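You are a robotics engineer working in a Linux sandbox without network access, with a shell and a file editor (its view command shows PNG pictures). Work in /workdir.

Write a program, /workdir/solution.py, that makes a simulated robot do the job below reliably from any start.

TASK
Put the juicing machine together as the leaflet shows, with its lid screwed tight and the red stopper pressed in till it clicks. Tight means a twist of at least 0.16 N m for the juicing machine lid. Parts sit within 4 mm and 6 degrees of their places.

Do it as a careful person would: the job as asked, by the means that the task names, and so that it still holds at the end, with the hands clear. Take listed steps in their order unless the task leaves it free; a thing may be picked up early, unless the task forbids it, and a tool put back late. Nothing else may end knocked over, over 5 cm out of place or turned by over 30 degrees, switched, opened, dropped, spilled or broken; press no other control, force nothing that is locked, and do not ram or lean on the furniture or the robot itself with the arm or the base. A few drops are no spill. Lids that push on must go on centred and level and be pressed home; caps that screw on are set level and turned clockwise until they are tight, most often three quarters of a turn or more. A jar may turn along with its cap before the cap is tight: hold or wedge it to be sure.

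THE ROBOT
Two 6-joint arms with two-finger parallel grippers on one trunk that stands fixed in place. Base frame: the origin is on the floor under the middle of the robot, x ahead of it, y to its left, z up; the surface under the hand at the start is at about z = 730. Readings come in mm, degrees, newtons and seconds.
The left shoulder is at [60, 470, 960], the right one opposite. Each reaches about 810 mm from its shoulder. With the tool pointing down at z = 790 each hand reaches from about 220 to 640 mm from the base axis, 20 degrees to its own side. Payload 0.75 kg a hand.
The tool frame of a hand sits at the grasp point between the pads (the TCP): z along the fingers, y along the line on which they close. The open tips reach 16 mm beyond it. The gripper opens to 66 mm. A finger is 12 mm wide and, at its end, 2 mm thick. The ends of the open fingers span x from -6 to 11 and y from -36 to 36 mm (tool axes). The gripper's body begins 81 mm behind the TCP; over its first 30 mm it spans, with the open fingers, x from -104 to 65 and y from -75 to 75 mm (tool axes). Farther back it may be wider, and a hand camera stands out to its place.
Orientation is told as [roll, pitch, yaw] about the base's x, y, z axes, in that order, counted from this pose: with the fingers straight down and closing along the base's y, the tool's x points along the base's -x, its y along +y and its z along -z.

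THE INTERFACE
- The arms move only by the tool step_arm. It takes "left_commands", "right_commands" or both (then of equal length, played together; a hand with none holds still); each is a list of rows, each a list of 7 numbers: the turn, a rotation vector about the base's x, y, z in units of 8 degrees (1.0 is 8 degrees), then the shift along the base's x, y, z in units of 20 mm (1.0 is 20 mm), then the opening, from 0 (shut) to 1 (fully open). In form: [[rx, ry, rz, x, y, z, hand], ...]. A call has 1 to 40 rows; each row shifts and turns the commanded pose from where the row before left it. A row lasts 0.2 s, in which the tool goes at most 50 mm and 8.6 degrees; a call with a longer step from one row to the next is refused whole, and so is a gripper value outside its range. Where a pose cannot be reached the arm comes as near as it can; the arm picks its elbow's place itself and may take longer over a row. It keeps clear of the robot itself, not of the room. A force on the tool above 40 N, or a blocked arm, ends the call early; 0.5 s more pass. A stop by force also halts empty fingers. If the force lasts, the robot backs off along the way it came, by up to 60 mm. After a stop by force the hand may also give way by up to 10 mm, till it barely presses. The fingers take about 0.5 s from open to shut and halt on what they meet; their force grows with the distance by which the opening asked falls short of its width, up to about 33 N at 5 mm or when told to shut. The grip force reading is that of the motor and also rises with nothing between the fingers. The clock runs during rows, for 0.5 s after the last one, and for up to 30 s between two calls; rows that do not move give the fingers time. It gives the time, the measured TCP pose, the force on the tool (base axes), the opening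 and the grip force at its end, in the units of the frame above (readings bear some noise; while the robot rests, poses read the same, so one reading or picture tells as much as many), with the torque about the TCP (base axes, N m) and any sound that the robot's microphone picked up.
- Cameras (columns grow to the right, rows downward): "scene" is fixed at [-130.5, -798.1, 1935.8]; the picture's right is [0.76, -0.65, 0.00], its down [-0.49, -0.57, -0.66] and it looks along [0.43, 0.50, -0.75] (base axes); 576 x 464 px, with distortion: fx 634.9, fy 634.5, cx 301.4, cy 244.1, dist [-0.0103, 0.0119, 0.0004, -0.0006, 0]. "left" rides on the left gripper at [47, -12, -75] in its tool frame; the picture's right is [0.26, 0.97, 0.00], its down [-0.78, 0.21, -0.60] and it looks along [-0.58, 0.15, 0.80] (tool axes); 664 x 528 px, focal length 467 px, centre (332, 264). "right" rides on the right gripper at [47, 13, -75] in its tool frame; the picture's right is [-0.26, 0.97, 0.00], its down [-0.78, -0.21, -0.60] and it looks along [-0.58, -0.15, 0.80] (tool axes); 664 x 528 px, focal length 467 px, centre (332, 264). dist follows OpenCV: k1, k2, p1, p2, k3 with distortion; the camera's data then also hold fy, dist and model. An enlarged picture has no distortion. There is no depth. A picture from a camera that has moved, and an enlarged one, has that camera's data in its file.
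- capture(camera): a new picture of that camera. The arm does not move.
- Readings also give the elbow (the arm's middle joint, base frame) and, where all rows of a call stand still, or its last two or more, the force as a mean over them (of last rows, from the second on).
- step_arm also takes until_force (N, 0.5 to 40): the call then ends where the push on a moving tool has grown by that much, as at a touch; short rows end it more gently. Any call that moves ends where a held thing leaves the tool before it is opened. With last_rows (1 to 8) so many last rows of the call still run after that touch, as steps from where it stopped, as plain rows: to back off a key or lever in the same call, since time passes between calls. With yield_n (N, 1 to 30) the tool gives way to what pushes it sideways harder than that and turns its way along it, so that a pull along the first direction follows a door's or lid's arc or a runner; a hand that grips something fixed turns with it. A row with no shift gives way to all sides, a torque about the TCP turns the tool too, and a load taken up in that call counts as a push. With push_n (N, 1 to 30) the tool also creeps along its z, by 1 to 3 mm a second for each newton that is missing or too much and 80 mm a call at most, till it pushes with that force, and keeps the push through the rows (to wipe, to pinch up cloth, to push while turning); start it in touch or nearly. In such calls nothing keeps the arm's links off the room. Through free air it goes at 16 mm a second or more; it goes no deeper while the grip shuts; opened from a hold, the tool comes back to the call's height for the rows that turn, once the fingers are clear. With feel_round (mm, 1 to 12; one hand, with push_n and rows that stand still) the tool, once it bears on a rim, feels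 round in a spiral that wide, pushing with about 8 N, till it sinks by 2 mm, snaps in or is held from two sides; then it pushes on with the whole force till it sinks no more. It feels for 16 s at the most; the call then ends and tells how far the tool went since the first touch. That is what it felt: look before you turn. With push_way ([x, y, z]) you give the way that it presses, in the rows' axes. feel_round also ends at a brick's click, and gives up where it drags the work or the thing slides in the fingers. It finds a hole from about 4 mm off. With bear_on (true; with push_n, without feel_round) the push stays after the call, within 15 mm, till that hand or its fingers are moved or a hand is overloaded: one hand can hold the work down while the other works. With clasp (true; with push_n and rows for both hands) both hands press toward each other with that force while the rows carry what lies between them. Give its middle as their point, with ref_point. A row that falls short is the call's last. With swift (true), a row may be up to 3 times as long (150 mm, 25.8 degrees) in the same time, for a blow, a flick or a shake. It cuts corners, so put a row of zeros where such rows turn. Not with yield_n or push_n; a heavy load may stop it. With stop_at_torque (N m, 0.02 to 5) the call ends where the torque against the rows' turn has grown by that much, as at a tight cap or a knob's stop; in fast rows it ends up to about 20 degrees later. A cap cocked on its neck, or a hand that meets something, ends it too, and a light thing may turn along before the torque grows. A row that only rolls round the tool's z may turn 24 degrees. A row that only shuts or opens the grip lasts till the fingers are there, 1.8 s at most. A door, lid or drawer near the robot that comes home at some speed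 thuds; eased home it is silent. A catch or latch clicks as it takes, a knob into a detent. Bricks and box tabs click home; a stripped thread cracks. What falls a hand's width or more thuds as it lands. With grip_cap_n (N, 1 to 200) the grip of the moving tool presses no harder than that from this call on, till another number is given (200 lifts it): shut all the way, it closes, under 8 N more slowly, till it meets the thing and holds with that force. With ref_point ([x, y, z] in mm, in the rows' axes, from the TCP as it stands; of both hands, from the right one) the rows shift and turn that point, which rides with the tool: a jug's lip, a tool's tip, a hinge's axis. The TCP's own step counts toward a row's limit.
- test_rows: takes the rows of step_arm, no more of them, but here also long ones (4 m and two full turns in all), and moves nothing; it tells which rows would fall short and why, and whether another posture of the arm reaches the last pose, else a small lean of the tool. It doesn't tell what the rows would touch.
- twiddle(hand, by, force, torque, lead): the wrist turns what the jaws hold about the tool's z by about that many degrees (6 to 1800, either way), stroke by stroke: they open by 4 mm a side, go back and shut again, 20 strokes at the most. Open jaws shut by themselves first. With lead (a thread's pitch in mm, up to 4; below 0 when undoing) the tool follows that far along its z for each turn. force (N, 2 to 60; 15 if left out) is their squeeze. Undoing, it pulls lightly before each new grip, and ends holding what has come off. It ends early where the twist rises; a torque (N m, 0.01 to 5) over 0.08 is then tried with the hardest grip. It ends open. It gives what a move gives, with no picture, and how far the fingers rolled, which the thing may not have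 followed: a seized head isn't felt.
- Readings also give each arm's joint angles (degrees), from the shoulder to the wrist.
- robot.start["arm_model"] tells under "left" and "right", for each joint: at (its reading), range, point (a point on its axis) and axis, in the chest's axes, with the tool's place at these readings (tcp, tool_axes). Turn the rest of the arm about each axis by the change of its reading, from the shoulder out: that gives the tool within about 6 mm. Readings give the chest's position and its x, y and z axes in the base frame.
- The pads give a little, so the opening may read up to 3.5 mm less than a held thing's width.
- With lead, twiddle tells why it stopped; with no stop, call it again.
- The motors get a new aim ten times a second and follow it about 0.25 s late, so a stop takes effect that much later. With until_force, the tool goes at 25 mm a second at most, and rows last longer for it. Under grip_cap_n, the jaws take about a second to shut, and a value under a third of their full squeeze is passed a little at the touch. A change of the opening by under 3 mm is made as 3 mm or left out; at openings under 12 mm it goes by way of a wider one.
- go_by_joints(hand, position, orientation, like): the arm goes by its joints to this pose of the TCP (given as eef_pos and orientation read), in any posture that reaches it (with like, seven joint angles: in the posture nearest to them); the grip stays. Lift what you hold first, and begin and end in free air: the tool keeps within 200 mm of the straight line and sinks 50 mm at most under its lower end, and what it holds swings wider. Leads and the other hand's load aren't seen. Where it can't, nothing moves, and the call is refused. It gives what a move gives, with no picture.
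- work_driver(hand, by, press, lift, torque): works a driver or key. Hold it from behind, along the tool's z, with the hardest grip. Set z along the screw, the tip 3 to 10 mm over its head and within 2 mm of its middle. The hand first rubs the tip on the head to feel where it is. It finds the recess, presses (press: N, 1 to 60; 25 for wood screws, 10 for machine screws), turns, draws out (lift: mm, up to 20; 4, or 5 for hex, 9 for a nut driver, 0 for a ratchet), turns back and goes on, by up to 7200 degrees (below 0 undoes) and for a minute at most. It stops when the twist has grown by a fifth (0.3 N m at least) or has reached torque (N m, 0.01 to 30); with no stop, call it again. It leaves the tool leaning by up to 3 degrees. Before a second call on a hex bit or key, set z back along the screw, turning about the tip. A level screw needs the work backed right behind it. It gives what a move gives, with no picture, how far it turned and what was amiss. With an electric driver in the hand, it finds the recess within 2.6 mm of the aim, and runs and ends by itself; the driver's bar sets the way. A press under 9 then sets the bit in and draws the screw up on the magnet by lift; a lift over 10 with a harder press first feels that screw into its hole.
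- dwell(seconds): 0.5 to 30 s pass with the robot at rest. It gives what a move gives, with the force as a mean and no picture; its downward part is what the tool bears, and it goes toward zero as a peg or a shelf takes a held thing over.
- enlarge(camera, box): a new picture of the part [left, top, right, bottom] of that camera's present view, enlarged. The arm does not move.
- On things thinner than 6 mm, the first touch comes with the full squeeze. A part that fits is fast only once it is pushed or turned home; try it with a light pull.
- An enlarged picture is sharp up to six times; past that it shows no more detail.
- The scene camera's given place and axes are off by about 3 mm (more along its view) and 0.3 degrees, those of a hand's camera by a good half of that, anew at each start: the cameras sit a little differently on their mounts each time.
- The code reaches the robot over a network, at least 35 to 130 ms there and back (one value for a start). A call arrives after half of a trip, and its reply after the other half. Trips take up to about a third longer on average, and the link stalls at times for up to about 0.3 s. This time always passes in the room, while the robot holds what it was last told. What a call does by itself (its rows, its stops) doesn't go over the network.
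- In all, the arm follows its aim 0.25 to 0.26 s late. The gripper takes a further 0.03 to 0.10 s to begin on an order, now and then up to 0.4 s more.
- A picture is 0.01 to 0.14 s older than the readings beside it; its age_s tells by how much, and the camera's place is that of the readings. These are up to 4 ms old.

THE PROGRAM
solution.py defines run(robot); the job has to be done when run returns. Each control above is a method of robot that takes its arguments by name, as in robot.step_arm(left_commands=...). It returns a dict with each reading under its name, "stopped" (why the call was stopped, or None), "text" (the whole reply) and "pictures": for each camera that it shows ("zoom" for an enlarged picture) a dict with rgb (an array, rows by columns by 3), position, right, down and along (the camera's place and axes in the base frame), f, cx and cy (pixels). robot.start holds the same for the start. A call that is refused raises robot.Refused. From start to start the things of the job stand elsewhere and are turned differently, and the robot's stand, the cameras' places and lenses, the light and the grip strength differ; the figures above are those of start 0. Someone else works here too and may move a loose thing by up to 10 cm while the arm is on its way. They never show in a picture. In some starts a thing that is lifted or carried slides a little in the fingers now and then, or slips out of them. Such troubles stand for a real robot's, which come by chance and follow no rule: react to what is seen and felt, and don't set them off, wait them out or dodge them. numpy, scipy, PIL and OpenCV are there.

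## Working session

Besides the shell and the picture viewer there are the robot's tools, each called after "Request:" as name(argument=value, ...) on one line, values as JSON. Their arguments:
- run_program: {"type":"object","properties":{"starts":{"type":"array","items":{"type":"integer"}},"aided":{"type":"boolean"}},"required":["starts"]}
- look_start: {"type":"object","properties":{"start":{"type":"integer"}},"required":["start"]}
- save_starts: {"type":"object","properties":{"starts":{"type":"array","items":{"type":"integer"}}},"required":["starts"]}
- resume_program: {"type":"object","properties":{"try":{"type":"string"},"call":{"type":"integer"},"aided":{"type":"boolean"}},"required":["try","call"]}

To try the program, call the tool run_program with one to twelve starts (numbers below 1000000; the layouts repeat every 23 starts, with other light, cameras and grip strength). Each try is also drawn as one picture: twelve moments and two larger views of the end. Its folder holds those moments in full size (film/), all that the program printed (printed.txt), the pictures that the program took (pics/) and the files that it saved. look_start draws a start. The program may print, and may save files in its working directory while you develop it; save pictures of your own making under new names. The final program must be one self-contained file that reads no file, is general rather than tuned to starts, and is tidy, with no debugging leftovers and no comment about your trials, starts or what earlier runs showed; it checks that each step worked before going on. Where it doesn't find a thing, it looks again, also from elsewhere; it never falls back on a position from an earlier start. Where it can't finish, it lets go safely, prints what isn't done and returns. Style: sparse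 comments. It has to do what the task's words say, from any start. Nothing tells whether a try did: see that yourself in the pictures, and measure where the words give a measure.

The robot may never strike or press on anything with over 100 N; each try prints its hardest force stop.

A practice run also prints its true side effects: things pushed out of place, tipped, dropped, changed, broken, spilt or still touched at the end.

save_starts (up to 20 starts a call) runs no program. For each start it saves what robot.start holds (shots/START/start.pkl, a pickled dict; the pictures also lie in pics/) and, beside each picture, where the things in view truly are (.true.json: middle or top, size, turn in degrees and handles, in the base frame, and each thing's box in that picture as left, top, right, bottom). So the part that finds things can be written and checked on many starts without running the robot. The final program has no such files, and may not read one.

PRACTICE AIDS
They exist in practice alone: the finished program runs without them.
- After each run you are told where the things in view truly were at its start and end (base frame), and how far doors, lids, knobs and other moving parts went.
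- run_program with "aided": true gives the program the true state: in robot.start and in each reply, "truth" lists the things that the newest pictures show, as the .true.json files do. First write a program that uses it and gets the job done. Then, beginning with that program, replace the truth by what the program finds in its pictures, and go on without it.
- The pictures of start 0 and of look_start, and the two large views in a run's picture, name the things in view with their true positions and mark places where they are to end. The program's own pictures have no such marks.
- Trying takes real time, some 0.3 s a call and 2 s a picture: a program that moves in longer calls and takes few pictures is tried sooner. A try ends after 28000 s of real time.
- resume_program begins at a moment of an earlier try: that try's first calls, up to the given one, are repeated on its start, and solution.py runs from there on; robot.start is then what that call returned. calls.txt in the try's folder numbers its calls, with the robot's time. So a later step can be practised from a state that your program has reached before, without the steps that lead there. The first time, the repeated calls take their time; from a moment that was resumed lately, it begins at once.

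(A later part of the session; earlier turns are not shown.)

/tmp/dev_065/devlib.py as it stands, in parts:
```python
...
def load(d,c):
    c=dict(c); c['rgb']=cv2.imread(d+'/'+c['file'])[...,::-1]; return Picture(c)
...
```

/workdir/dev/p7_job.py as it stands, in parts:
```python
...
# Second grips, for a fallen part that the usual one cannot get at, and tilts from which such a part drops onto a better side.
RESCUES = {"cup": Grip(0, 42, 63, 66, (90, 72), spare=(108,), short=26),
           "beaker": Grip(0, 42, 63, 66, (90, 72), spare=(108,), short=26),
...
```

Request:
resume_program(try="071_start4", call=128, aided=true)

```text
start 4: the program ran to its end; ended at 353 s after 91 calls; force stops 0; side effects: slow cup is still touched; picture: runs/072_start4/film.png
truly, at the start (base frame, mm): juicing machine base middle [500.0, 47.0, 823.0], turned -85.0 degrees; pulp cup middle [523.0, -427.0, 782.0], turned -90.0 degrees; juice beaker middle [522.0, -227.0, 782.0], turned -90.0 degrees; froth sieve middle [437.0, -327.0, 750.0], turned -90.0 degrees; juicing bowl middle [613.0, 438.0, 777.0], turned -89.0 degrees; shaft seal middle [260.0, -98.0, 740.0], turned -55.0 degrees; wiper cage middle [647.0, -251.0, 766.0], turned -90.0 degrees; strainer basket middle [647.0, -401.0, 772.0], turned -90.0 degrees; juicing auger middle [520.0, 280.0, 775.0], turned -89.0 degrees; feed hopper middle [645.0, 283.0, 757.0], turned -89.0 degrees; food pusher middle [391.0, 307.0, 780.0], turned -123.0 degrees; juicing machine lid middle [446.0, 441.0, 775.0], turned -89.0 degrees; spout stopper middle [512.0, -313.0, 746.0], turned -86.0 degrees; juicing machine fittings tray middle [547.0, -327.0, 734.0], turned -90.0 degrees
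truly, at the end (base frame, mm): juicing machine base middle [337.0, 47.0, 823.0], turned -94.0 degrees; pulp cup middle [235.0, -136.0, 770.0], turned 147.0 degrees; juice beaker middle [522.0, -227.0, 782.0], turned -90.0 degrees; froth sieve middle [437.0, -327.0, 750.0], turned -90.0 degrees; juicing bowl middle [613.0, 438.0, 777.0], turned -89.0 degrees; shaft seal middle [292.0, -312.0, 740.0], turned 38.0 degrees; wiper cage middle [647.0, -251.0, 766.0], turned -90.0 degrees; strainer basket middle [647.0, -401.0, 772.0], turned -90.0 degrees; juicing auger middle [520.0, 280.0, 775.0], turned -89.0 degrees; feed hopper middle [645.0, 283.0, 757.0], turned -89.0 degrees; food pusher middle [391.0, 307.0, 780.0], turned -123.0 degrees; juicing machine lid middle [446.0, 441.0, 775.0], turned -89.0 degrees; spout stopper middle [515.0, -313.0, 746.0], turned 4.0 degrees; juicing machine parts tray middle [540.0, 371.0, 734.0], turned -89.0 degrees; juicing machine fittings tray middle [547.0, -327.0, 734.0], turned -90.0 degrees
Failure gave up after 4 attempts
```

```bash
cd /workdir; grep -v -E " look " runs/072_start4/log.txt | cut -c1-170 | head -64
```

```text
 196 #129 INJECTED cup [ 356.7  -98.6 1037.9]
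 201 #137    jaws 20.0 -> 20.0 0.2
 203 #138 INSTALL cup
 203 #138   pull [-5.  1.  0.] 0.7 base [375.3  43.8 729.3] -3.4 true [374.  44.] -4.0 [array([ 0.2, -0.6, -0.8]), array([-3.7, -3.3, -1.8])]
 203 #138   pull [ -4. -85.   0.] 4.0 base [375.3  43.8 729.3] -3.4 true [374.  44.] -4.0 [array([ 0.2, -0.6, -0.8]), array([-3.7, -3.3, -1.8])]
 203 #138  INSPECT cup
 205 #139    jaws 66.0 -> 65.9 0.0
 210 #142   refind cup 1.00 [ 235. -143.  769.] tilt 86 shares [0.62 0.55] ev [(0.13, 0.26), (0.49, 1.0)] n [64, 132] | true [235.0, -143.0, 769.0] 86
 217 #146   SPOT cup 0.53 ev 0.47/1.00 [ 234. -142.  768.] tilt 87 miss 1 true tilt 86 
 217 #146  choose cup cost inf z at pick [0.38 0.49 0.78] put [-0.81  0.1  -0.57] [282.  80. 829.]
 217 #146  MOVE cup
 217 #146  choose cup cost inf z at pick [0.38 0.49 0.78] put [-0.82  0.05 -0.57] [293. 229. 818.]
 217 #146  choose cup cost inf z at pick [0.38 0.49 0.78]
 217 #146  choose cup cost inf z at pick [0.38 0.49 0.78] put [-0.82  0.05 -0.57] [ 293. -251.  818.]
 217 #146  choose cup cost inf z at pick [0.38 0.49 0.78]
 217 #146  choose cup cost inf z at pick [-0.14 -0.21  0.97] put [-0.95  0.01  0.31] [320. 270. 761.]
 217 #146  choose cup cost 32.8 z at pick [-0.21 -0.3  -0.93]
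 217 #146  choose cup cost 20.8 z at pick [-0.06  0.35 -0.94] put [-0.46  0.83 -0.31] [ 302. -241.  783.]
 222 #147  PICK right cup
 222 #147  APPROACH right cup
 230 #150   free cup 0.67 in base [-128.5 -194.8] z 36.2 | true in base [-126.1 -195.7] z [-14.  92.] tilt 86 yaw -119
 231 #151    jaws 66 -> 65.9 0.0
 233 #152    reach right [0.5 1.  2.8] [ 0.2 -0.1  0.1]
 233 #154   free cup 0.73 in base [-128.4 -194.9] z 36.0 | true in base [-126.1 -195.7] z [-14.  92.] tilt 86 yaw -119
 238 #157    reach right [-0.1 -0.5 -0.1] [-0.4  0.5  0.2]
 239 #158    jaws 0 -> 59.4 28.5
 240 #159    !! step_arm stopped in row 4 (right hand): the held thing left the tool; the commanded pose is now the measured one []
 240 #159 SAY setback: the right arm was stopped in row 4 (right hand): the held thing left the tool; the commanded pose is now the measured one check:246 < pick:330 < mo
 242 #160  DROPPED right
 242 #160  RELEASE right
 243 #161    jaws 66 -> 65.6 0.1
 245 #162 INSTALL cup
 245 #162   pull [-5.  2.  0.] 0.7 base [374.1  43.4 729.5] -3.5 true [374.  44.] -4.0 [array([-0.5,  0.2, -0.3]), array([-0.8,  0.2, -2.5])]
 245 #162   pull [ -4. -85.   0.] 3.9 base [374.1  43.4 729.5] -3.5 true [374.  44.] -4.0 [array([-0.5,  0.2, -0.3]), array([-0.8,  0.2, -2.5])]
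 245 #162  INSPECT cup
 253 #165   refind cup 1.00 [ 234. -142.  769.] tilt 86 shares [0.56 0.61] ev [(0.42, 1.0), (0.54, 1.0)] n [209, 128] | true [235.0, -142.0, 770.0] 86
 260 #169   SPOT cup 0.53 ev 0.45/1.00 [ 233. -142.  769.] tilt 86 miss 2 true tilt 86 
 260 #169  choose cup cost inf z at pick [0.38 0.5  0.78] put [-0.82  0.09 -0.57] [283.  80. 829.]
 260 #169  MOVE cup
 260 #169  choose cup cost inf z at pick [0.38 0.5  0.78] put [-0.82  0.03 -0.57] [294. 229. 818.]
 260 #169  choose cup cost inf z at pick [0.38 0.5  0.78]
 260 #169  choose cup cost inf z at pick [0.38 0.5  0.78] put [-0.82  0.03 -0.57] [ 294. -251.  818.]
 260 #169  choose cup cost inf z at pick [0.38 0.5  0.78]
 260 #169  choose cup cost inf z at pick [-0.14 -0.21  0.97] put [-0.95 -0.01  0.31] [320. 270. 761.]
 260 #169  choose cup cost 32.4 z at pick [-0.2  -0.31 -0.93]
 260 #169  choose cup cost 21.5 z at pick [-0.07  0.34 -0.94] put [-0.48  0.82 -0.31] [ 303. -240.  783.]
 263 #170  PICK right cup
 263 #170  APPROACH right cup
 270 #173   free cup 0.70 in base [-128.5 -194.6] z 36.1 | true in base [-126.1 -195.7] z [-12.  91.] tilt 86 yaw -118
 272 #174    jaws 66 -> 65.6 0.1
 274 #175    reach right [0.5 1.1 1.3] [ 0.4  0.1 -0.1]
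 274 #177   free cup 0.72 in base [-128.5 -194.7] z 36.0 | true in base [-126.1 -195.7] z [-12.  91.] tilt 86 yaw -118
 276 #178    reach right [ 0.  -0.2 -0.8] [-0.2  0.  -0.2]
 278 #179    jaws 0 -> 58.3 29.6
 278 #179 SAY setback: the fingers missed the cup pick:327 < move:626 < bring:714 < install:792 < next_part:852 < attempt:841
 280 #181    jaws 66.0 -> 65.9 0.0
 283 #182 INSTALL cup
 283 #182   pull [-5.  2.  0.] 0.8 base [373.6  43.3 729.6] -3.6 true [374.  44.] -4.0 [array([ 2. , -1.2,  0.1]), array([-0.8,  0. , -3.3])]
 283 #182   pull [ -4. -85.   0.] 3.9 base [373.6  43.3 729.6] -3.6 true [374.  44.] -4.0 [array([ 2. , -1.2,  0.1]), array([-0.8,  0. , -3.3])]
 283 #182  INSPECT cup
 291 #185   refind cup 1.00 [ 233. -140.  769.] tilt 86 shares [0.58 0.63] ev [(0.41, 1.0), (0.54, 1.0)] n [204, 130] | true [235.0, -140.0, 769.0] 86
 297 #189   SPOT cup 0.54 ev 0.46/1.00 [ 233. -140.  769.] tilt 86 miss 2 true tilt 86 
 297 #189  choose cup cost inf z at pick [0.38 0.49 0.78] put [-0.82  0.08 -0.57] [283.  80. 829.]
 297 #189  MOVE cup
```

```bash
cd /workdir; sed -i 's/Grip(0, 42, 63, 66, (90, 72), spare=(108,), short=26)/Grip(0, 4, 65, 66, (90,), spare=(72, 108), short=19.5)/' dev/p7_job.py; python3 - <<'E'
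import pickle
c=pickle.load(open('/workdir/runs/072_start4/calls.pkl','rb'))
for i in (157,158,159,178,179): r=c[i-129][2]; print(i,c[i-129][0],r.get('right_eef_pos'),r.get('right_force'),r.get('right_finger_gap'))
E
```

```text
157 step_arm [244.1, -146.8, 808.8] [0.4, 1.4, 4.1] 65.9
158 step_arm [246.6, -146.7, 812.6] [0.4, -0.1, 13.8] 59.4
159 step_arm [245.7, -148.8, 828.9] [1.1, 0.1, -2.1] 0.0
178 step_arm [243.1, -145.8, 809.9] [-0.3, 0.0, 3.3] 65.9
179 step_arm [244.9, -144.5, 814.0] [-1.6, -4.3, 16.4] 58.3
```

Request:
resume_program(try="071_start4", call=128, aided=true)

```text
start 4: the program ran to its end; ended at 323 s after 96 calls; force stops 0; side effects: slow cup is still touched; picture: runs/073_start4/film.png
truly, at the start (base frame, mm): juicing machine base middle [500.0, 47.0, 823.0], turned -85.0 degrees; pulp cup middle [523.0, -427.0, 782.0], turned -90.0 degrees; juice beaker middle [522.0, -227.0, 782.0], turned -90.0 degrees; froth sieve middle [437.0, -327.0, 750.0], turned -90.0 degrees; juicing bowl middle [613.0, 438.0, 777.0], turned -89.0 degrees; shaft seal middle [260.0, -98.0, 740.0], turned -55.0 degrees; wiper cage middle [647.0, -251.0, 766.0], turned -90.0 degrees; strainer basket middle [647.0, -401.0, 772.0], turned -90.0 degrees; juicing auger middle [520.0, 280.0, 775.0], turned -89.0 degrees; feed hopper middle [645.0, 283.0, 757.0], turned -89.0 degrees; food pusher middle [391.0, 307.0, 780.0], turned -123.0 degrees; juicing machine lid middle [446.0, 441.0, 775.0], turned -89.0 degrees; spout stopper middle [512.0, -313.0, 746.0], turned -86.0 degrees; juicing machine fittings tray middle [547.0, -327.0, 734.0], turned -90.0 degrees
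truly, at the end (base frame, mm): juicing machine base middle [337.0, 47.0, 823.0], turned -94.0 degrees; pulp cup middle [237.0, -191.0, 770.0], turned 153.0 degrees; juice beaker middle [522.0, -227.0, 782.0], turned -90.0 degrees; froth sieve middle [437.0, -327.0, 750.0], turned -90.0 degrees; juicing bowl middle [613.0, 438.0, 777.0], turned -89.0 degrees; shaft seal middle [292.0, -312.0, 740.0], turned 38.0 degrees; wiper cage middle [647.0, -251.0, 766.0], turned -90.0 degrees; strainer basket middle [647.0, -401.0, 772.0], turned -90.0 degrees; juicing auger middle [520.0, 280.0, 775.0], turned -89.0 degrees; feed hopper middle [645.0, 283.0, 757.0], turned -89.0 degrees; food pusher middle [391.0, 307.0, 780.0], turned -123.0 degrees; juicing machine lid middle [446.0, 441.0, 775.0], turned -89.0 degrees; spout stopper middle [515.0, -313.0, 746.0], turned 4.0 degrees; juicing machine parts tray middle [540.0, 371.0, 734.0], turned -89.0 degrees; juicing machine fittings tray middle [547.0, -327.0, 734.0], turned -90.0 degrees
Failure gave up after 4 attempts
```

```bash
cd /workdir; ls; ls dev; wc -l dev/p*.py; head -c 600 solution.py; ls runs | tail -5
```

```text
dev
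mont.py
pics
runs
shots
solution.py
start0
C.py
D.py
D.sh
L.sh
M.py
R.py
S.sh
V.py
__pycache__
build.py
c1.py
c2.py
c3.py
c4.py
c5.py
c6.py
c7.py
c8.py
c9.py
d1.py
d2.py
d3.py
d4.py
d5.py
devlib.py
dry.py
dryall.sh
e1.py
e2.py
e3.py
e4.py
ed.py
f0.py
f1.py
f2.py
f3.py
f4.py
g1.py
g2.py
g3.py
harness.py
l1.py
old_p7.txt
p1_geometry.py
p2_shapes.py
p3_vision.py
p4_world.py
p5_motion.py
p6_find.py
p7_job.py
r1.py
r2.py
r3.py
replay.py
resid.sh
s1.py
sol_full.py
t1.py
t2.py
t3.py
t4.py
x0.py
   255 dev/p1_geometry.py
   100 dev/p2_shapes.py
   172 dev/p3_vision.py
   273 dev/p4_world.py
   267 dev/p5_motion.py
   155 dev/p6_find.py
   886 dev/p7_job.py
  2108 total
"""practice only: resumes just after a drop that is listed in the log of an earlier try"""
import sys; sys.path.insert(0,'/workdir/dev')
from harness import *
import harness,re
def case(robot):
    for d in sorted(glob.glob('/workdir/runs/0[7-9]*_start*'))[::-1]:
        if not os.path.exists(d+'/calls.pkl'): continue
        for l in open(d+'/log.txt'):
            w=l.split()
            if len(w)>3 and w[2]=='INJECT' and abs(float(w[0])-robot.start['time'])<1.5:
                calls=pickle.load(open(d+'/calls.pkl','rb')); n=int(w[1][1:]); r=calls[n-1][2]
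                if norm(np.subtract071_start6
071_start7
071_start8
072_start4
073_start4
```

```bash
cd /workdir; cat dev/build.py; cat dev/ed.py; cat dev/S.sh; tail -40 runs/073_start4/log.txt | cut -c1-220
```

```text
import glob
parts=[open(f).read().strip('\n') for f in sorted(glob.glob('/workdir/dev/p[0-9]_*.py'))]
open('/workdir/solution.py','w').write('\n\n\n'.join(parts)+'\n')
def edit(path, pairs):
    path='/workdir/dev/'+path; s=open(path).read()
    for a,b in pairs:
        assert s.count(a)==1,(s.count(a),a)
        s=s.replace(a,b)
    open(path,'w').write(s)
def between(path,start,end,new):
    path='/workdir/dev/'+path; s=open(path).read()
    assert s.count(start)==1,(s.count(start),start)
    i=s.index(start); j=s.index(end,i+1) if end else len(s)
    open(path,'w').write(s[:i]+new+s[j:])
#!/bin/bash
# S.sh run : steps' times and setbacks for each start
for d in /workdir/runs/$1_start*; do echo "== $(basename $d) $(tail -1 $d/log.txt | cut -d' ' -f3-)"

grep -E "SAY|EXC|!!" $d/log.txt | grep -v -E "heard: snap|torque grew|SAY.*arm was stopped" | sed 's/  */ /g;s/setback: //;s/; the commanded.*//;s/ < persist.*//;s/step_arm //' | cut -c1-${3:-150} | head -${2:-4}; done
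 284 #195     look right base:37 cup:67 right:42
 284 #196     look scene base:48 cup:53 sieve:78 seal:64 right:61
 284 #196   free cup 0.67 in base [-126.3 -221.9] z 36.8 | true in base [-123.  -224.5] z [-14.  93.] tilt 86 yaw -119
 292 #201 SAY setback: the right hand meets something reach:227 < approach:320 < pick:324 < move:626 < bring:714 < install:792 < next_part:852 < attempt:841
 292 #201 INSTALL cup
 292 #201   pull [-3.  4.  0.] 0.8 base [373.6  43.3 729.7] -3.5 true [374.  44.] -4.0 [array([-1.3,  0.1, -0.7]), array([ 0.1, -0.6, 23.8])]
 292 #201   pull [ -4. -85.   0.] 3.9 base [373.6  43.3 729.7] -3.5 true [374.  44.] -4.0 [array([-1.3,  0.1, -0.7]), array([ 0.1, -0.6, 23.8])]
 292 #201  INSPECT cup
 295 #203     look right base:43 sieve:70 seal:79 right:57 cup?0
 295 #204   refind cup 1.00 [ 233. -181.  769.] tilt 86 shares [0.59 0.59] ev [(0.42, 1.0), (0.53, 1.0)] n [211, 131] | true [236.0, -180.0, 769.0] 86
 299 #206     look right base:50 bowl:65 seal:76 lid:50 hoppe:36 pushe:33 left:29 right:52 cup:64
 303 #208     look right base:39 seal:75 right:54 cup:62
 303 #208   SPOT cup 0.54 ev 0.44/1.00 [ 234. -181.  769.] tilt 87 miss 3 true tilt 86 
 303 #208  choose cup cost inf z at pick [0.37 0.5  0.79] put [-0.82  0.07 -0.57] [283.  80. 829.]
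 303 #208  MOVE cup
 303 #208  choose cup cost inf z at pick [0.37 0.5  0.79] put [-0.82  0.02 -0.57] [295. 229. 818.]
 303 #208  choose cup cost inf z at pick [0.37 0.5  0.79]
 303 #208  choose cup cost inf z at pick [0.37 0.5  0.79] put [-0.82  0.02 -0.57] [ 295. -251.  818.]
 303 #208  choose cup cost inf z at pick [0.37 0.5  0.79]
 303 #208  choose cup cost inf z at pick [-0.14 -0.21  0.97] put [-0.95 -0.03  0.31] [314. 271. 725.]
 303 #208  choose cup cost 45.2 z at pick [ 0.01 -0.44 -0.9 ]
 303 #208  choose cup cost inf z at pick [-0.14 -0.21  0.97] put [-0.95 -0.03  0.31] [ 314. -209.  725.]
 303 #208  choose cup cost 0.2 z at pick [-0.03 -0.05 -1.  ]
 306 #209  PICK right cup
 306 #209  APPROACH right cup
 308 #211     look right base:0 right:0 cup:66
 308 #212     look scene base:48 cup:57 sieve:78 seal:71 right:63
 308 #212   free cup 0.66 in base [-125.9 -232.8] z 36.0 | true in base [-122.4 -233.5] z [-14.  93.] tilt 86 yaw -118
 310 #213    jaws 66 -> 65.9 0.0
 312 #214    reach right [-0.7 -1.1 -0.8] [-0.4  0.1 -0.1]
 312 #215     look right base:37 cup:71 right:43
 312 #216     look scene base:53 cup:55 sieve:82 seal:66 right:61
 312 #216   free cup 0.71 in base [-125.8 -233.4] z 35.6 | true in base [-122.4 -233.5] z [-14.  93.] tilt 86 yaw -118
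 320 #222    reach right [-0.6 -1.6 -1.6] [-1.5  1.1 -0.2]
 321 #223    jaws 0 -> 65.6 32.1
 323 #224    !! step_arm stopped in row 6 (right hand): the held thing left the tool; the commanded pose is now the measured one []
 323 #224 SAY setback: the right arm was stopped in row 6 (right hand): the held thing left the tool; the commanded pose is now the measured one check:246 < pick:330 < move:626 < bring:714 < install:792 < next_part:852 <
 323 #224 EXC Failure gave up after 4 attempts persist:849 < go:26
 323 #224 CHECKPOINT end
 323 #224 cpu 24 mem 274
```

```bash
cd /workdir; python3 dev/build.py; cp -r dev /tmp/dev_073; sed -n 1,450p dev/p7_job.py
```

```text
# ---------------------------------------------------------------- how each part is held and where it goes

class Grip:
    """The finger tips take a part at this radius and height, across this width, opened to this gap.

    The hand leans outward to suit a sloping wall, and may slant about the line on which it closes.
    The spare slants only serve to set a fallen part right again; one that is upside down is taken lower on its body.
    On a part that is wider than the hand, the tips stop short of its middle.
    """

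    def __init__(self, radius, height, width, gap, slants=(0, 12, 24), lean=0.0, force=200, spare=(42, 55), short=0):
        self.radius, self.width, self.gap, self.force = radius, width, gap, force
        self.back = about("y", lean) @ UP
        each = np.array(sorted({sign * slant for slant in slants + spare for sign in (-1, 1)}) * 2)
        flips = np.repeat((0, 180), len(each) // 2)
        axes = about("y", lean) @ np.array([[0, 1, 0], [1, 0, 0], [0, 0, -1]]) @ about("z", flips) @ about("y", each)
        heights = height - 9 * (np.abs(each) > 120)
        self.poses = frame((radius, 0, 0) + heights[:, None] * UP - (11 + short) * axes[:, :, 2], axes)
        self.cost = ((np.abs(each) - slants[0]) / 30) ** 2 + 30 * np.isin(np.abs(each), spare)


class Seat:
    """The place of a part on the one below it, and the heights above that place that matter on the way in.

    The part clears everything at `top`, is lined up at each of the `gates`, may be let go once it
    is down to `engaged`, and is held no lower than `floor`. It may have to be turned by up to
    `swivel` before it fits.
    """

    def __init__(self, below, local, top=0, gates=(), engaged=0, floor=-3, swivel=0):
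        self.below, self.local = below, local
        self.top, self.gates, self.engaged, self.floor, self.swivel = top, gates, engaged, floor, swivel

    @property
    def pose(self):
        return self.below.pose @ self.local if self.below else self.local

    def offset(self, body):
        """How far the part is from here: sideways, in height and in tilt."""
        gap = body.place - self.pose[:3, 3]
        return norm(gap[:2]), gap[2], tilt_of(inverse(self.pose) @ body.pose)


GRIPS = {"base": Grip(67.2, 151, 5, 26, (0, 15, 25, 35, 45)),
         "beaker": Grip(40.6, 82, 3, 24, lean=3.9), "cup": Grip(40.6, 82, 3, 24, lean=3.9),
         "sieve": Grip(40.7, 27, 10.5, 28), "bowl": Grip(62.6, 69, 3, 24, lean=1.5),
         "seal": Grip(0, 16, 38, 49, (0, 8, 16, 26), force=4, spare=(45, 60, 75, 90, 105, 120, 135, 165)),
         "cage": Grip(55.4, 59, 5, 22), "strainer": Grip(52.6, 67, 10.5, 27, lean=28),
         "auger": Grip(0, 68, 21.4, 40, (0, 12, 24, 36), spare=(50, 65, 80)),
         "lid": Grip(0, 64, 54, 66, (0, 12, 24, 36), spare=(50, 65, 80)),
         "hopper": Grip(46, 35, 2.5, 20, (0, 12), lean=42),
         "pusher": Grip(0, 74, 31, 50, (24, 36, 48, 60), spare=(75, 90)),
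         "stopper": Grip(0, 24, 21.8, 42, (45, 60, 75, 90, 105, 120), spare=(135, 165))}
# Second grips, for a fallen part that the usual one cannot get at, and tilts from which such a part drops onto a better side.
RESCUES = {"cup": Grip(0, 4, 65, 66, (90,), spare=(72, 108), short=19.5),
           "beaker": Grip(0, 4, 65, 66, (90,), spare=(72, 108), short=19.5),
           "sieve": Grip(0, 3, 58, 66, (50,), lean=180, spare=(0, 25)),
           "lid": Grip(68, 5, 4.5, 22, (50,), lean=180, spare=(0, 25)),
           "hopper": Grip(29.5, 6, 3.4, 18, (50,), lean=180, spare=(0, 25))}
TIPPING = {"sieve": (72,), "lid": (25, 50), "hopper": (82,)}
PRESSES = {"seal": Grip(0, 24, 0, 28, (0, 4), spare=()), "stopper": Grip(0, 37, 0, 8, (0, 10, 20), spare=(55,))}
SEATS = {"cup": ("base", polar(RING_RADIUS, PULP_SIDE, PLATE_TOP), 4, [4], 6),
         "beaker": ("base", polar(RING_RADIUS, JUICE_SIDE, PLATE_TOP), 4, [4], 6),
         "sieve": ("beaker", UP * 68.5, 22, [12], 6),
         "bowl": ("base", UP * DECK, 46, [16], 11),
         "seal": ("base", UP * DECK, 85, [41, 16], 18, 11),
         "cage": ("bowl", UP * 5, 80, [80], 36, 28),
         "strainer": ("bowl", UP * 5, 80, [30], 34, 26),
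         "auger": ("base", UP * (DECK + 20), 65, [26], 19, -3, 60),
         "lid": ("bowl", UP * 79, 21, [6], 3),
         "hopper": ("lid", UP * 65, 16, [16], 8),
         "pusher": ("hopper", UP * -32, 76, [50], 25),
         "stopper": ("bowl", polar(SPOUT_RADIUS, JUICE_SIDE, 11.7), 12.3, [12.3], 9)}
SIDES = {"left": ("lid", "bowl", "hopper", "auger", "pusher"),
         "right": ("sieve", "cage", "strainer", "cup", "beaker", "seal", "stopper")}
TURN_STEP = 15
TURNS = spun(np.arange(0, 360, TURN_STEP))
COLLAR = np.r_[-120:121:15, 170, 180, 190]  # clear of the notches for the spouts
PADS = frame((0, 0, 11))
AWKWARD = 24.0
ATTEMPTS = 6
LID_TRAVEL, LID_TURN, LID_TORQUE = 5.0, 270.0, 0.38


def hover(arm, seat):
    """Where a load waits, counted from clear of its seat: the way on from there takes up the shoulder's friction."""
    return 25 * UP + 14 * unit((arm.shoulder - seat.pose[:3, 3]) * (1, 1, 0))


# ---------------------------------------------------------------- looking

class Eyes:
    """Finds the parts and keeps their estimates fresh."""

    def __init__(self, world, mover):
        self.world, self.mover, self.things = world, mover, world.things

    def view(self, arm, target, size, dips, subject=None, busy=()):
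        """Looks at a spot from where the least is in the way; the other hand is about to take the busy poses."""
        world, other = self.world, self.world.other(arm)
        options = np.array([(swing, dip, far) for swing in range(-45, 46, 15) for dip in dips for far in (0, 60, 130)])
        poses = np.array([viewpoint(arm, target, bearing(target - arm.shoulder) + swing, dip, 170 + 2.2 * size + far)
                          for swing, dip, far in options])
        cost = Space(world, arm, gap=FULL_GAP, busy=busy).cost(poses, margin=44) / 2
        cost += (((options - (0, dips[0], 0)) / (45, 25, 90)) ** 2).sum(1)
        screens = [(body.shape, body.pose) for body in world.known() if body is not subject]
        screens += other.solids(busy[0] if busy else None) + [(STAND, frame())]
        points = target + [polar(0.7 * size, angle, z * size) for angle in range(0, 360, 45) for z in (-0.6, 0.6)]
        for i in np.argsort(cost)[:25]:
            eye = carry(poses[i], world.cameras[arm.name].local[:3, 3])
            cost[i] += 8 * np.any([shape.hides(pose, eye, points) for shape, pose in screens], axis=0).mean() - 8
            cost[i] += min(length_of(arm.pose, poses[i]) / 60, 1)
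        if not np.isfinite(cost.min()):
            raise Blocked(f"the {arm.name} hand finds no place to look from")
        if arm.opening < 1:
            self.mover.jaws(arm, FULL_GAP)
        if length_of(arm.pose, poses[cost.argmin()]) > 20:
            self.mover.travel(arm, poses[cost.argmin()])
        return world.look(arm.name)

    def watch(self, arm, body, pose, busy):
        """Sets this hand's camera on the part's coming pose."""
        self.view(arm, carry(pose, body.shape.middle), min(body.shape.size, 75), (28, 15, 42), body, busy)

    def park(self, arm):
        self.mover.travel(arm, viewpoint(arm, np.array([500, 380 * arm.side, 745]), 0, 72, 410))

    def examine(self, body, arms):
        """Looks at a part with these hands' cameras and the fixed one. Returns the best share of it found."""
        found = [self.world.look(arm.name) for arm in arms]
        found.append(self.world.look("scene", body.middle, 2 * body.shape.size + 110))
        return max(each.get(body, 0) for each in found)

    def confirm(self, body, arms):
        """Makes sure that a thing at rest has not been moved."""
        if body not in self.world.seen and self.examine(body, arms) < SEEN / 2:
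            body.vague = True
            raise Failure(f"the {body.name} is not where it was")

    def doubt(self, body):
        """Allows for the play that a part has in its seat."""
        self.world.loosen(body, np.r_[0.5, 0.5, 0, 0, 0, DEG if body.parent else 0.2 * DEG])

    def survey(self):
        world = self.world
        for arm in world.arms.values():
            self.mover.travel(arm, viewpoint(arm, np.array([520, 0, 745]), -45 * arm.side, 42, 520))
        tiles = [View(world, world.shoot("scene", np.array([470, y, 760]), 480), world.cameras["scene"])
                 for y in (330, 0, -330)]
        for name, xs, ys in (("base", (450, 660), (-110, 140)), ("left tray", (450, 600), (220, 490)),
                             ("right tray", (450, 600), (-440, -180))):
            body = self.things[name]
            world.put(body, likeliest(world, body, tiles, xs, ys), np.r_[15, 15, 0.3, 0.002, 0.002, 2 * DEG])
            for tile in tiles:
                world.fit(tile.picture, [body])
            body.vague = False
        for arm in world.arms.values():
            world.look(arm.name)
        for arm in world.arms.values():
            views = (tiles[:2] if arm.name == "left" else tiles[1:]) + self.scan(arm)
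            for body in map(self.things.get, SIDES[arm.name]):
                self.assume(body, likeliest(world, body, views, (190, 750), sorted((30 * arm.side, 620 * arm.side))))

    def scan(self, arm):
        """Views of this hand's half of the table."""
        views = []
        for x, y, heading, dip in ((520, 230, -45, 65), (520, 330, 0, 72), (300, 300, -25, 82)):
            self.mover.travel(arm, viewpoint(arm, np.array([x, y * arm.side, 745]), heading * arm.side, dip, 410))
            self.world.look(arm.name)
            views.append(View(self.world, self.world.picture, self.things[arm.name + " tray"]))
        return views

    def assume(self, body, pose):
        """The body rests on the table at about this pose."""
        self.world.put(body, pose, np.zeros(6))
        self.world.loosen(body, np.r_[4, 4, 0.3, 0.002, 0.002, 3 * DEG], frame(pose[:3, 3]))
        if body.name == "stopper":
            self.world.loosen(body, spread(1, 5))

    def trial(self, body, views, pose, askew):
        """Fits the thing to the views from this pose. Returns the share of it found in each."""
        self.assume(body, pose)
        if askew:
            self.world.loosen(body, spread(6, 8))
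        return [self.world.fit(view.picture, [body]).get(body, 0) for view in views]

    def refind(self, body, views):
        """Searches fresh views round the place where a loose thing was. Returns whether it is found."""
        before, bounds = body.pose, body.middle[:2, None] + (-130, 130)
        tilts = postures(body) if body.fallen else [min(postures(body), key=lambda tilt: abs(tilt - tilt_of(before)))]
        poses = [before] + [likeliest(self.world, body, views, *bounds, tilt) for tilt in tilts]
        poses += [end_for_end(body, pose) for pose in poses[1:] if on_side(pose)]
        for askew in (body.fallen, True):
            best = max(poses, key=lambda pose: sum(self.trial(body, views, pose, askew)) - 0.1 * (tilt_of(pose) > 45))
            if max(self.trial(body, views, best, askew)) > FOUND:
                body.vague = False
                return True
        self.assume(body, before)
        return False

    def plainness(self, arm, body, share):
        """Joins the share of a thing's edges found in this hand's last picture with how well its colour fits."""
        view = View(self.world, self.world.picture, self.world.cameras[arm.name])
        score, shown = view.evidence(body, body.pose[None], False)
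        return (share + 1.1 * score[0] / (shown[0] + 0.1)) / 2

    def spot(self, arm, body, size, dips):
        """Looks for a loose thing from near by, and for neighbours that have shifted. Returns how plainly it shows.

        A part that turns up in a new place is judged from more sides.
        """
        world, before, body.vague = self.world, body.pose, True
        found = self.view(arm, body.middle, size, dips, body)
        views = [View(world, world.picture, world.cameras[arm.name])]
        if body.fallen:
            views.append(View(world, world.shoot("scene", body.middle, 340), world.cameras["scene"]))
        if not self.refind(body, views):
            return 0
        for other, share in found.items():
            loose = other.name in SEATS and other is not body and not other.parent
            if loose and share < SEEN / 2 and norm(other.place - body.place) < 160:
                self.refind(other, views)
        if body.name not in SEATS or not body.fallen and norm(body.place - before[:3, 3]) < 20:
            return 1
        signs = []
        for dips in ((42, 30, 54), (78, 66, 54)):
            world.loosen(body, spread(1, 2 * body.fallen))
            with suppress(Blocked):
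                share = self.view(arm, body.middle, min(size, 60), dips, body).get(body, 0)
                signs.append(self.plainness(arm, body, share))
        return np.mean(signs or 0)

    def spotted(self, body, size, dips):
        """Spots the thing with the nearer hand that can get there."""
        for arm in sorted(self.world.arms.values(), key=lambda arm: (bool(arm.load), norm(arm.shoulder - body.place))):
            with suppress(Blocked):
                return self.spot(arm, body, size, dips)
        return 0

    def inspect(self, body):
        """Finds a loose thing anew, as it may have been moved or toppled. It is sought all over till it is plain."""
        before, size = body.pose, np.clip(body.shape.size, 50, 100)
        finds = [(self.spotted(body, size, (62, 50, 74)), body.pose)]
        patches = grid((260, 621), (-540, 541), 180.0, [TABLE]) + self.world.rng.uniform(-1, 1, 3) * (25, 70, 0)
        patches = sorted(patches, key=lambda point: norm(point - before[:3, 3])) if body.name in SEATS else []
        for pose in [before] + [frame(point) @ resting(body) for point in patches]:
            if finds[-1][0] >= 0.4:
                break
            self.assume(body, pose)
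            body.fallen = body.name in SEATS
            finds.append((self.spotted(body, 110, (74, 62, 50)), body.pose))
        else:
            share, pose = max(finds, key=lambda find: find[0])
            self.assume(body, pose)
            if share < 0.3 or self.spotted(body, size, (62, 50, 74)) < SEEN:
                self.assume(body, before)
                raise Missing(f"cannot find the {body.name}")
        body.vague, body.fallen = False, toppled(body)


# ---------------------------------------------------------------- handling

class Hands:
    """Takes parts, sets them down, presses and turns them."""

    def __init__(self, world, mover, eyes):
        self.world, self.mover, self.eyes, self.base = world, mover, eyes, world.things["base"]

    def way_in(self, body, hold):
        """The way back along which the fingers come to the hold, and how far back they are clear of the part."""
        axes = body.pose[:3, :3]
        back = axes @ about("z", bearing(hold[:3, 3])) @ body.grip.back if body.grip.radius else UP
        return back, max(((body.shape.corners - hold[:3, 3]) @ axes.T @ back).max(), -5) + 23

    def holds(self, body):
        """The tool poses that grip the part, in its own axes, by turn about its axis and by slant."""
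        first = bearing(body.pose[2, :3]) + 90 if body.lying else 0
        return TURNS[:, None] @ spun(first) @ body.grip.poses

    def costs(self, arm, body, grip, *stations):
        return Space(self.world, arm, [body, self.world.other(arm)], grip.gap).cost(*stations)

    def placing(self, arm, body, seat):
        """How awkward it is to set the part on the seat with each hold."""
        poses = seat.pose @ self.holds(body)
        cost = self.costs(arm, body, body.grip, shifted(poses, UP * max(seat.floor, 0)),
                          shifted(poses, UP * seat.top + hover(arm, seat)))
        return np.max([np.roll(cost, -steps, 0) for steps in range(seat.swivel // TURN_STEP + 1)], axis=0)

    def choose(self, arm, body, seat=None):
        """The best hold for taking the part, the tool's pose with it on the seat, and how awkward they are."""
        grip, holds = body.grip, self.holds(body)
        poses = body.pose @ holds
        ways = np.array([[back * (clear + 20) for back, clear in (self.way_in(body, hold) for hold in row)]
                         for row in holds])
        take = self.costs(arm, body, grip, *(shifted(poses, share * ways) for share in np.linspace(0, 1, 4)))
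        take += grip.cost + 0.3 * self.world.rng.random(take.shape)
        if body.lying:
            askew = np.maximum(np.abs(poses[..., 2, 1]) - abs(grip.back[0]), 0)
            take += np.where(askew < 0.55, (askew / 0.07) ** 2, np.inf)
        if seat is None:
            return holds.reshape(-1, 4, 4)[take.argmin()], None, take.min()
        total = take[:, None] + self.placing(arm, body, seat)
        if body.name in KEYED:
            total[~np.eye(len(TURNS), dtype=bool)] = np.inf
        i, j, k = np.unravel_index(total.argmin(), total.shape)
        return holds[i, k], seat.pose @ holds[j, k], total.min()

    def approach(self, arm, body, hold, gap, back, clear):
        """Brings the fingers to the hold from this far back, where they are clear, looking twice on the way."""
        world, mover = self.world, self.mover
        mover.travel(arm, shifted(body.pose @ hold, back * (clear + 35)))
        world.loosen(body, np.r_[1, 1, 0, 0, 0, 0], frame(body.local[:3, 3]))
        if self.eyes.examine(body, [arm]) < SEEN:
            raise Failure(f"the {body.name} is not where it was")
        mover.jaws(arm, gap)
        mover.reach(arm, shifted(body.pose @ hold, back * clear), 2.0)
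        if self.eyes.examine(body, [arm]) < SEEN:
            raise Failure(f"the {body.name} is not where it was")
        mover.reach(arm, body.pose @ hold, 1.2, speed=50)

    def pick(self, arm, body, hold):
        world, mover, grip = self.world, self.mover, body.grip
        self.approach(arm, body, hold, grip.gap, *self.way_in(body, hold))
        mover.jaws(arm, 0, grip_cap_n=grip.force)
        if not max(grip.width - 4.5, 0.3) < arm.gap < grip.width + 4:
            raise Failure(f"the fingers missed the {body.name}")
        world.attach(body, arm)
        arm.load = body
        mover.check(arm, mover.straight(arm, shifted(arm.pose, UP * 30), 50))
        self.check_hold(arm, 1.5, [arm])

    def holding(self, arm):
        return arm.load is not None and arm.gap > max(arm.load.grip.width - 6, 0.3)

    def find_load(self, arm, slip, arms):
        """Finds out how the part now lies in the fingers. Returns whether it is there."""
        for doubt in (slip, 4):
            self.world.loosen(arm.load, spread(doubt, 2 * doubt), PADS)
            if self.holding(arm) and self.eyes.examine(arm.load, arms) >= SEEN:
                return True
        return False

    def check_hold(self, arm, slip, arms):
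        if not self.find_load(arm, slip, arms):
            raise Failure(f"lost hold or sight of the {arm.load.name}")

    def goal(self, arm, seat, planned, height, aside=0):
        """The tool pose, near the planned one, that holds the load this high above the seat."""
        pose, local = shifted(seat.pose, UP * height + aside), arm.load.local
        if arm.load.name not in KEYED:
            axes = pose[:3, :3].T @ planned[:3, :3] @ local[:3, :3]
            pose = pose @ spun(np.arctan2(axes[1, 0] - axes[0, 1], axes[0, 0] + axes[1, 1]) / DEG)
        return pose @ inverse(local)

    def sink(self, arm, seat, planned, floor, aside=0, swivel=0):
        """Lowers the load in short steps, till it bears on something or is down to this height.

        Where it bears too early, it is turned by up to the swivel. Returns the plan, turned likewise.
        """
        aim = height = seat.offset(arm.load)[1]
        turns = [4.0 * np.sign(swivel)] * (abs(swivel) // 4)
        while height > floor + 2 and aim > floor - 4:
            # The joints stick, so without a push from below it takes a longer lag to tell a touch.
            if height - aim < (4.5 if arm.force[2] > 2.5 else 9):
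                aim = min(aim, height) - 3
            elif turns and height > seat.engaged:
                planned = spun(turns.pop()) @ planned
            else:
                break
            reply = self.mover.nudge(arm, self.goal(arm, seat, planned, aim, aside), arm.load.place, touching=True)
            height = seat.offset(arm.load)[1]
            if reply["stopped"]:
                break
        self.mover.relax(arm)
        return planned

    def lower(self, arm, seat, planned):
        """Takes the load through the seat's gates; where it catches, it is raised and tried a little to one side."""
        mover, body = self.mover, arm.load
        cameras = [arm, self.world.other(arm)]
        mover.travel(arm, self.goal(arm, seat, planned, seat.top, hover(arm, seat)))
        self.eyes.doubt(seat.below)
        self.check_hold(arm, 1.5, cameras)
        self.eyes.confirm(self.base, cameras)
        if seat.top > seat.gates[0] + 5:
            mover.reach(arm, self.goal(arm, seat, planned, seat.top + 8), 2.0, body.place, 40)
        tried, first = [], planned
        while len(tried) < 14:
            gate = max([gate for gate in seat.gates if gate < seat.offset(body)[1] + 4] + seat.gates[-1:])
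            aside = polar(0.6 * np.sqrt(tried.count(gate)), 137.5 * len(tried))
            tried.append(gate)
            mover.reach(arm, self.goal(arm, seat, planned, gate + 7, aside), 1.5, body.place, 40)
            self.check_hold(arm, 0.5, cameras)
            mover.reach(arm, self.goal(arm, seat, planned, gate + 4, aside), 0.7, body.place, 40)
            floor = max([lower + 7 for lower in seat.gates if lower < gate] + [seat.floor])
            swivel = seat.swivel if twist_between(first, planned)[5] < 20 * DEG else -seat.swivel
            planned = self.sink(arm, seat, planned, floor, aside, swivel)
            self.check_hold(arm, 1, cameras)
            if seat.offset(body)[1] < seat.engaged and self.centred(arm, seat, planned):
                return
        raise Failure(f"the {body.name} does not go in")

    def centred(self, arm, seat, planned):
        """Whether the load may be let go. One that has to drop the last bit is lined up once more."""
        for _ in range(3):
            if seat.floor < 15 or seat.offset(arm.load)[0] < 1.5:
                break
            self.mover.reach(arm, self.goal(arm, seat, planned, seat.floor + 1), 0.7, arm.load.place, 40)
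            self.check_hold(arm, 0.5, [arm, self.world.other(arm)])
        aside, height, _ = seat.offset(arm.load)
        return aside < (7 if height < 1.5 else 3)

    def release(self, arm):
        """Opens the fingers and draws them off the part."""
        body, mover = arm.load, self.mover
        back = self.way_in(body, inverse(body.local))[0]
        self.world.attach(body, None)
        arm.load = None
        mover.jaws(arm, body.grip.gap, grip_cap_n=200)
        mover.straight(arm, shifted(arm.pose, back * 30), 50)

    def free_spots(self, arm, body):
        """Points on the table that are away from everything and handy for this arm, best first."""
        spots = grid((255, 571), (-480, 481), 15.0).astype(float)
        spots[:, 2] = floor_under(self.world, spots)
        points = np.concatenate([carry(other.pose, other.shape.skin(SKIN_STEP))
                                 for other in self.world.known() if other is not body])
        room = cKDTree(points[points[:, 2] > TRAY + 2, :2]).query(spots[:, :2])[0] - max(body.shape.radius, 30)
        away, reach = (np.linalg.norm(spots[:, :2] - point, axis=1)
                       for point in ((380, 340 * arm.side), arm.shoulder[:2]))
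        excess = [(40 - room) / 8, (285 - spots[:, 0]) / 25, (275 - reach) / 12, away / 100]
        return spots[(np.maximum(excess, 0) ** 2).sum(0).argsort()[:50:5]]

    def landing(self, arm, spots):
        """The pose in which to set the load down. One that cannot be stood up is laid so that it can be next time."""
        body, angles = arm.load, np.arange(-180, 180, 15)[:, None]
        space = Space(self.world, arm, [body])
        for tilt, spot in product(sorted(postures(body) + TIPPING.get(body.name, ())), spots):
            ways = frame(spot, about("z", bearing(arm.shoulder - spot) + angles))
            poses = ways @ resting(body, tilt) @ (TURNS if tilt else TURNS[:1])
            tools = poses @ inverse(body.local)
            cost = space.cost(tools, shifted(tools, UP * 30))
            if tilt:
                cost += ((angles + 60 * arm.side) / 30) ** 2 + (tools[..., 2, 1] / 0.1) ** 2
            if np.isfinite(cost.min()):
                return poses.reshape(-1, 4, 4)[cost.argmin()]
        raise Failure(f"no way to set the {body.name} down")

    def set_aside(self, arm):
```

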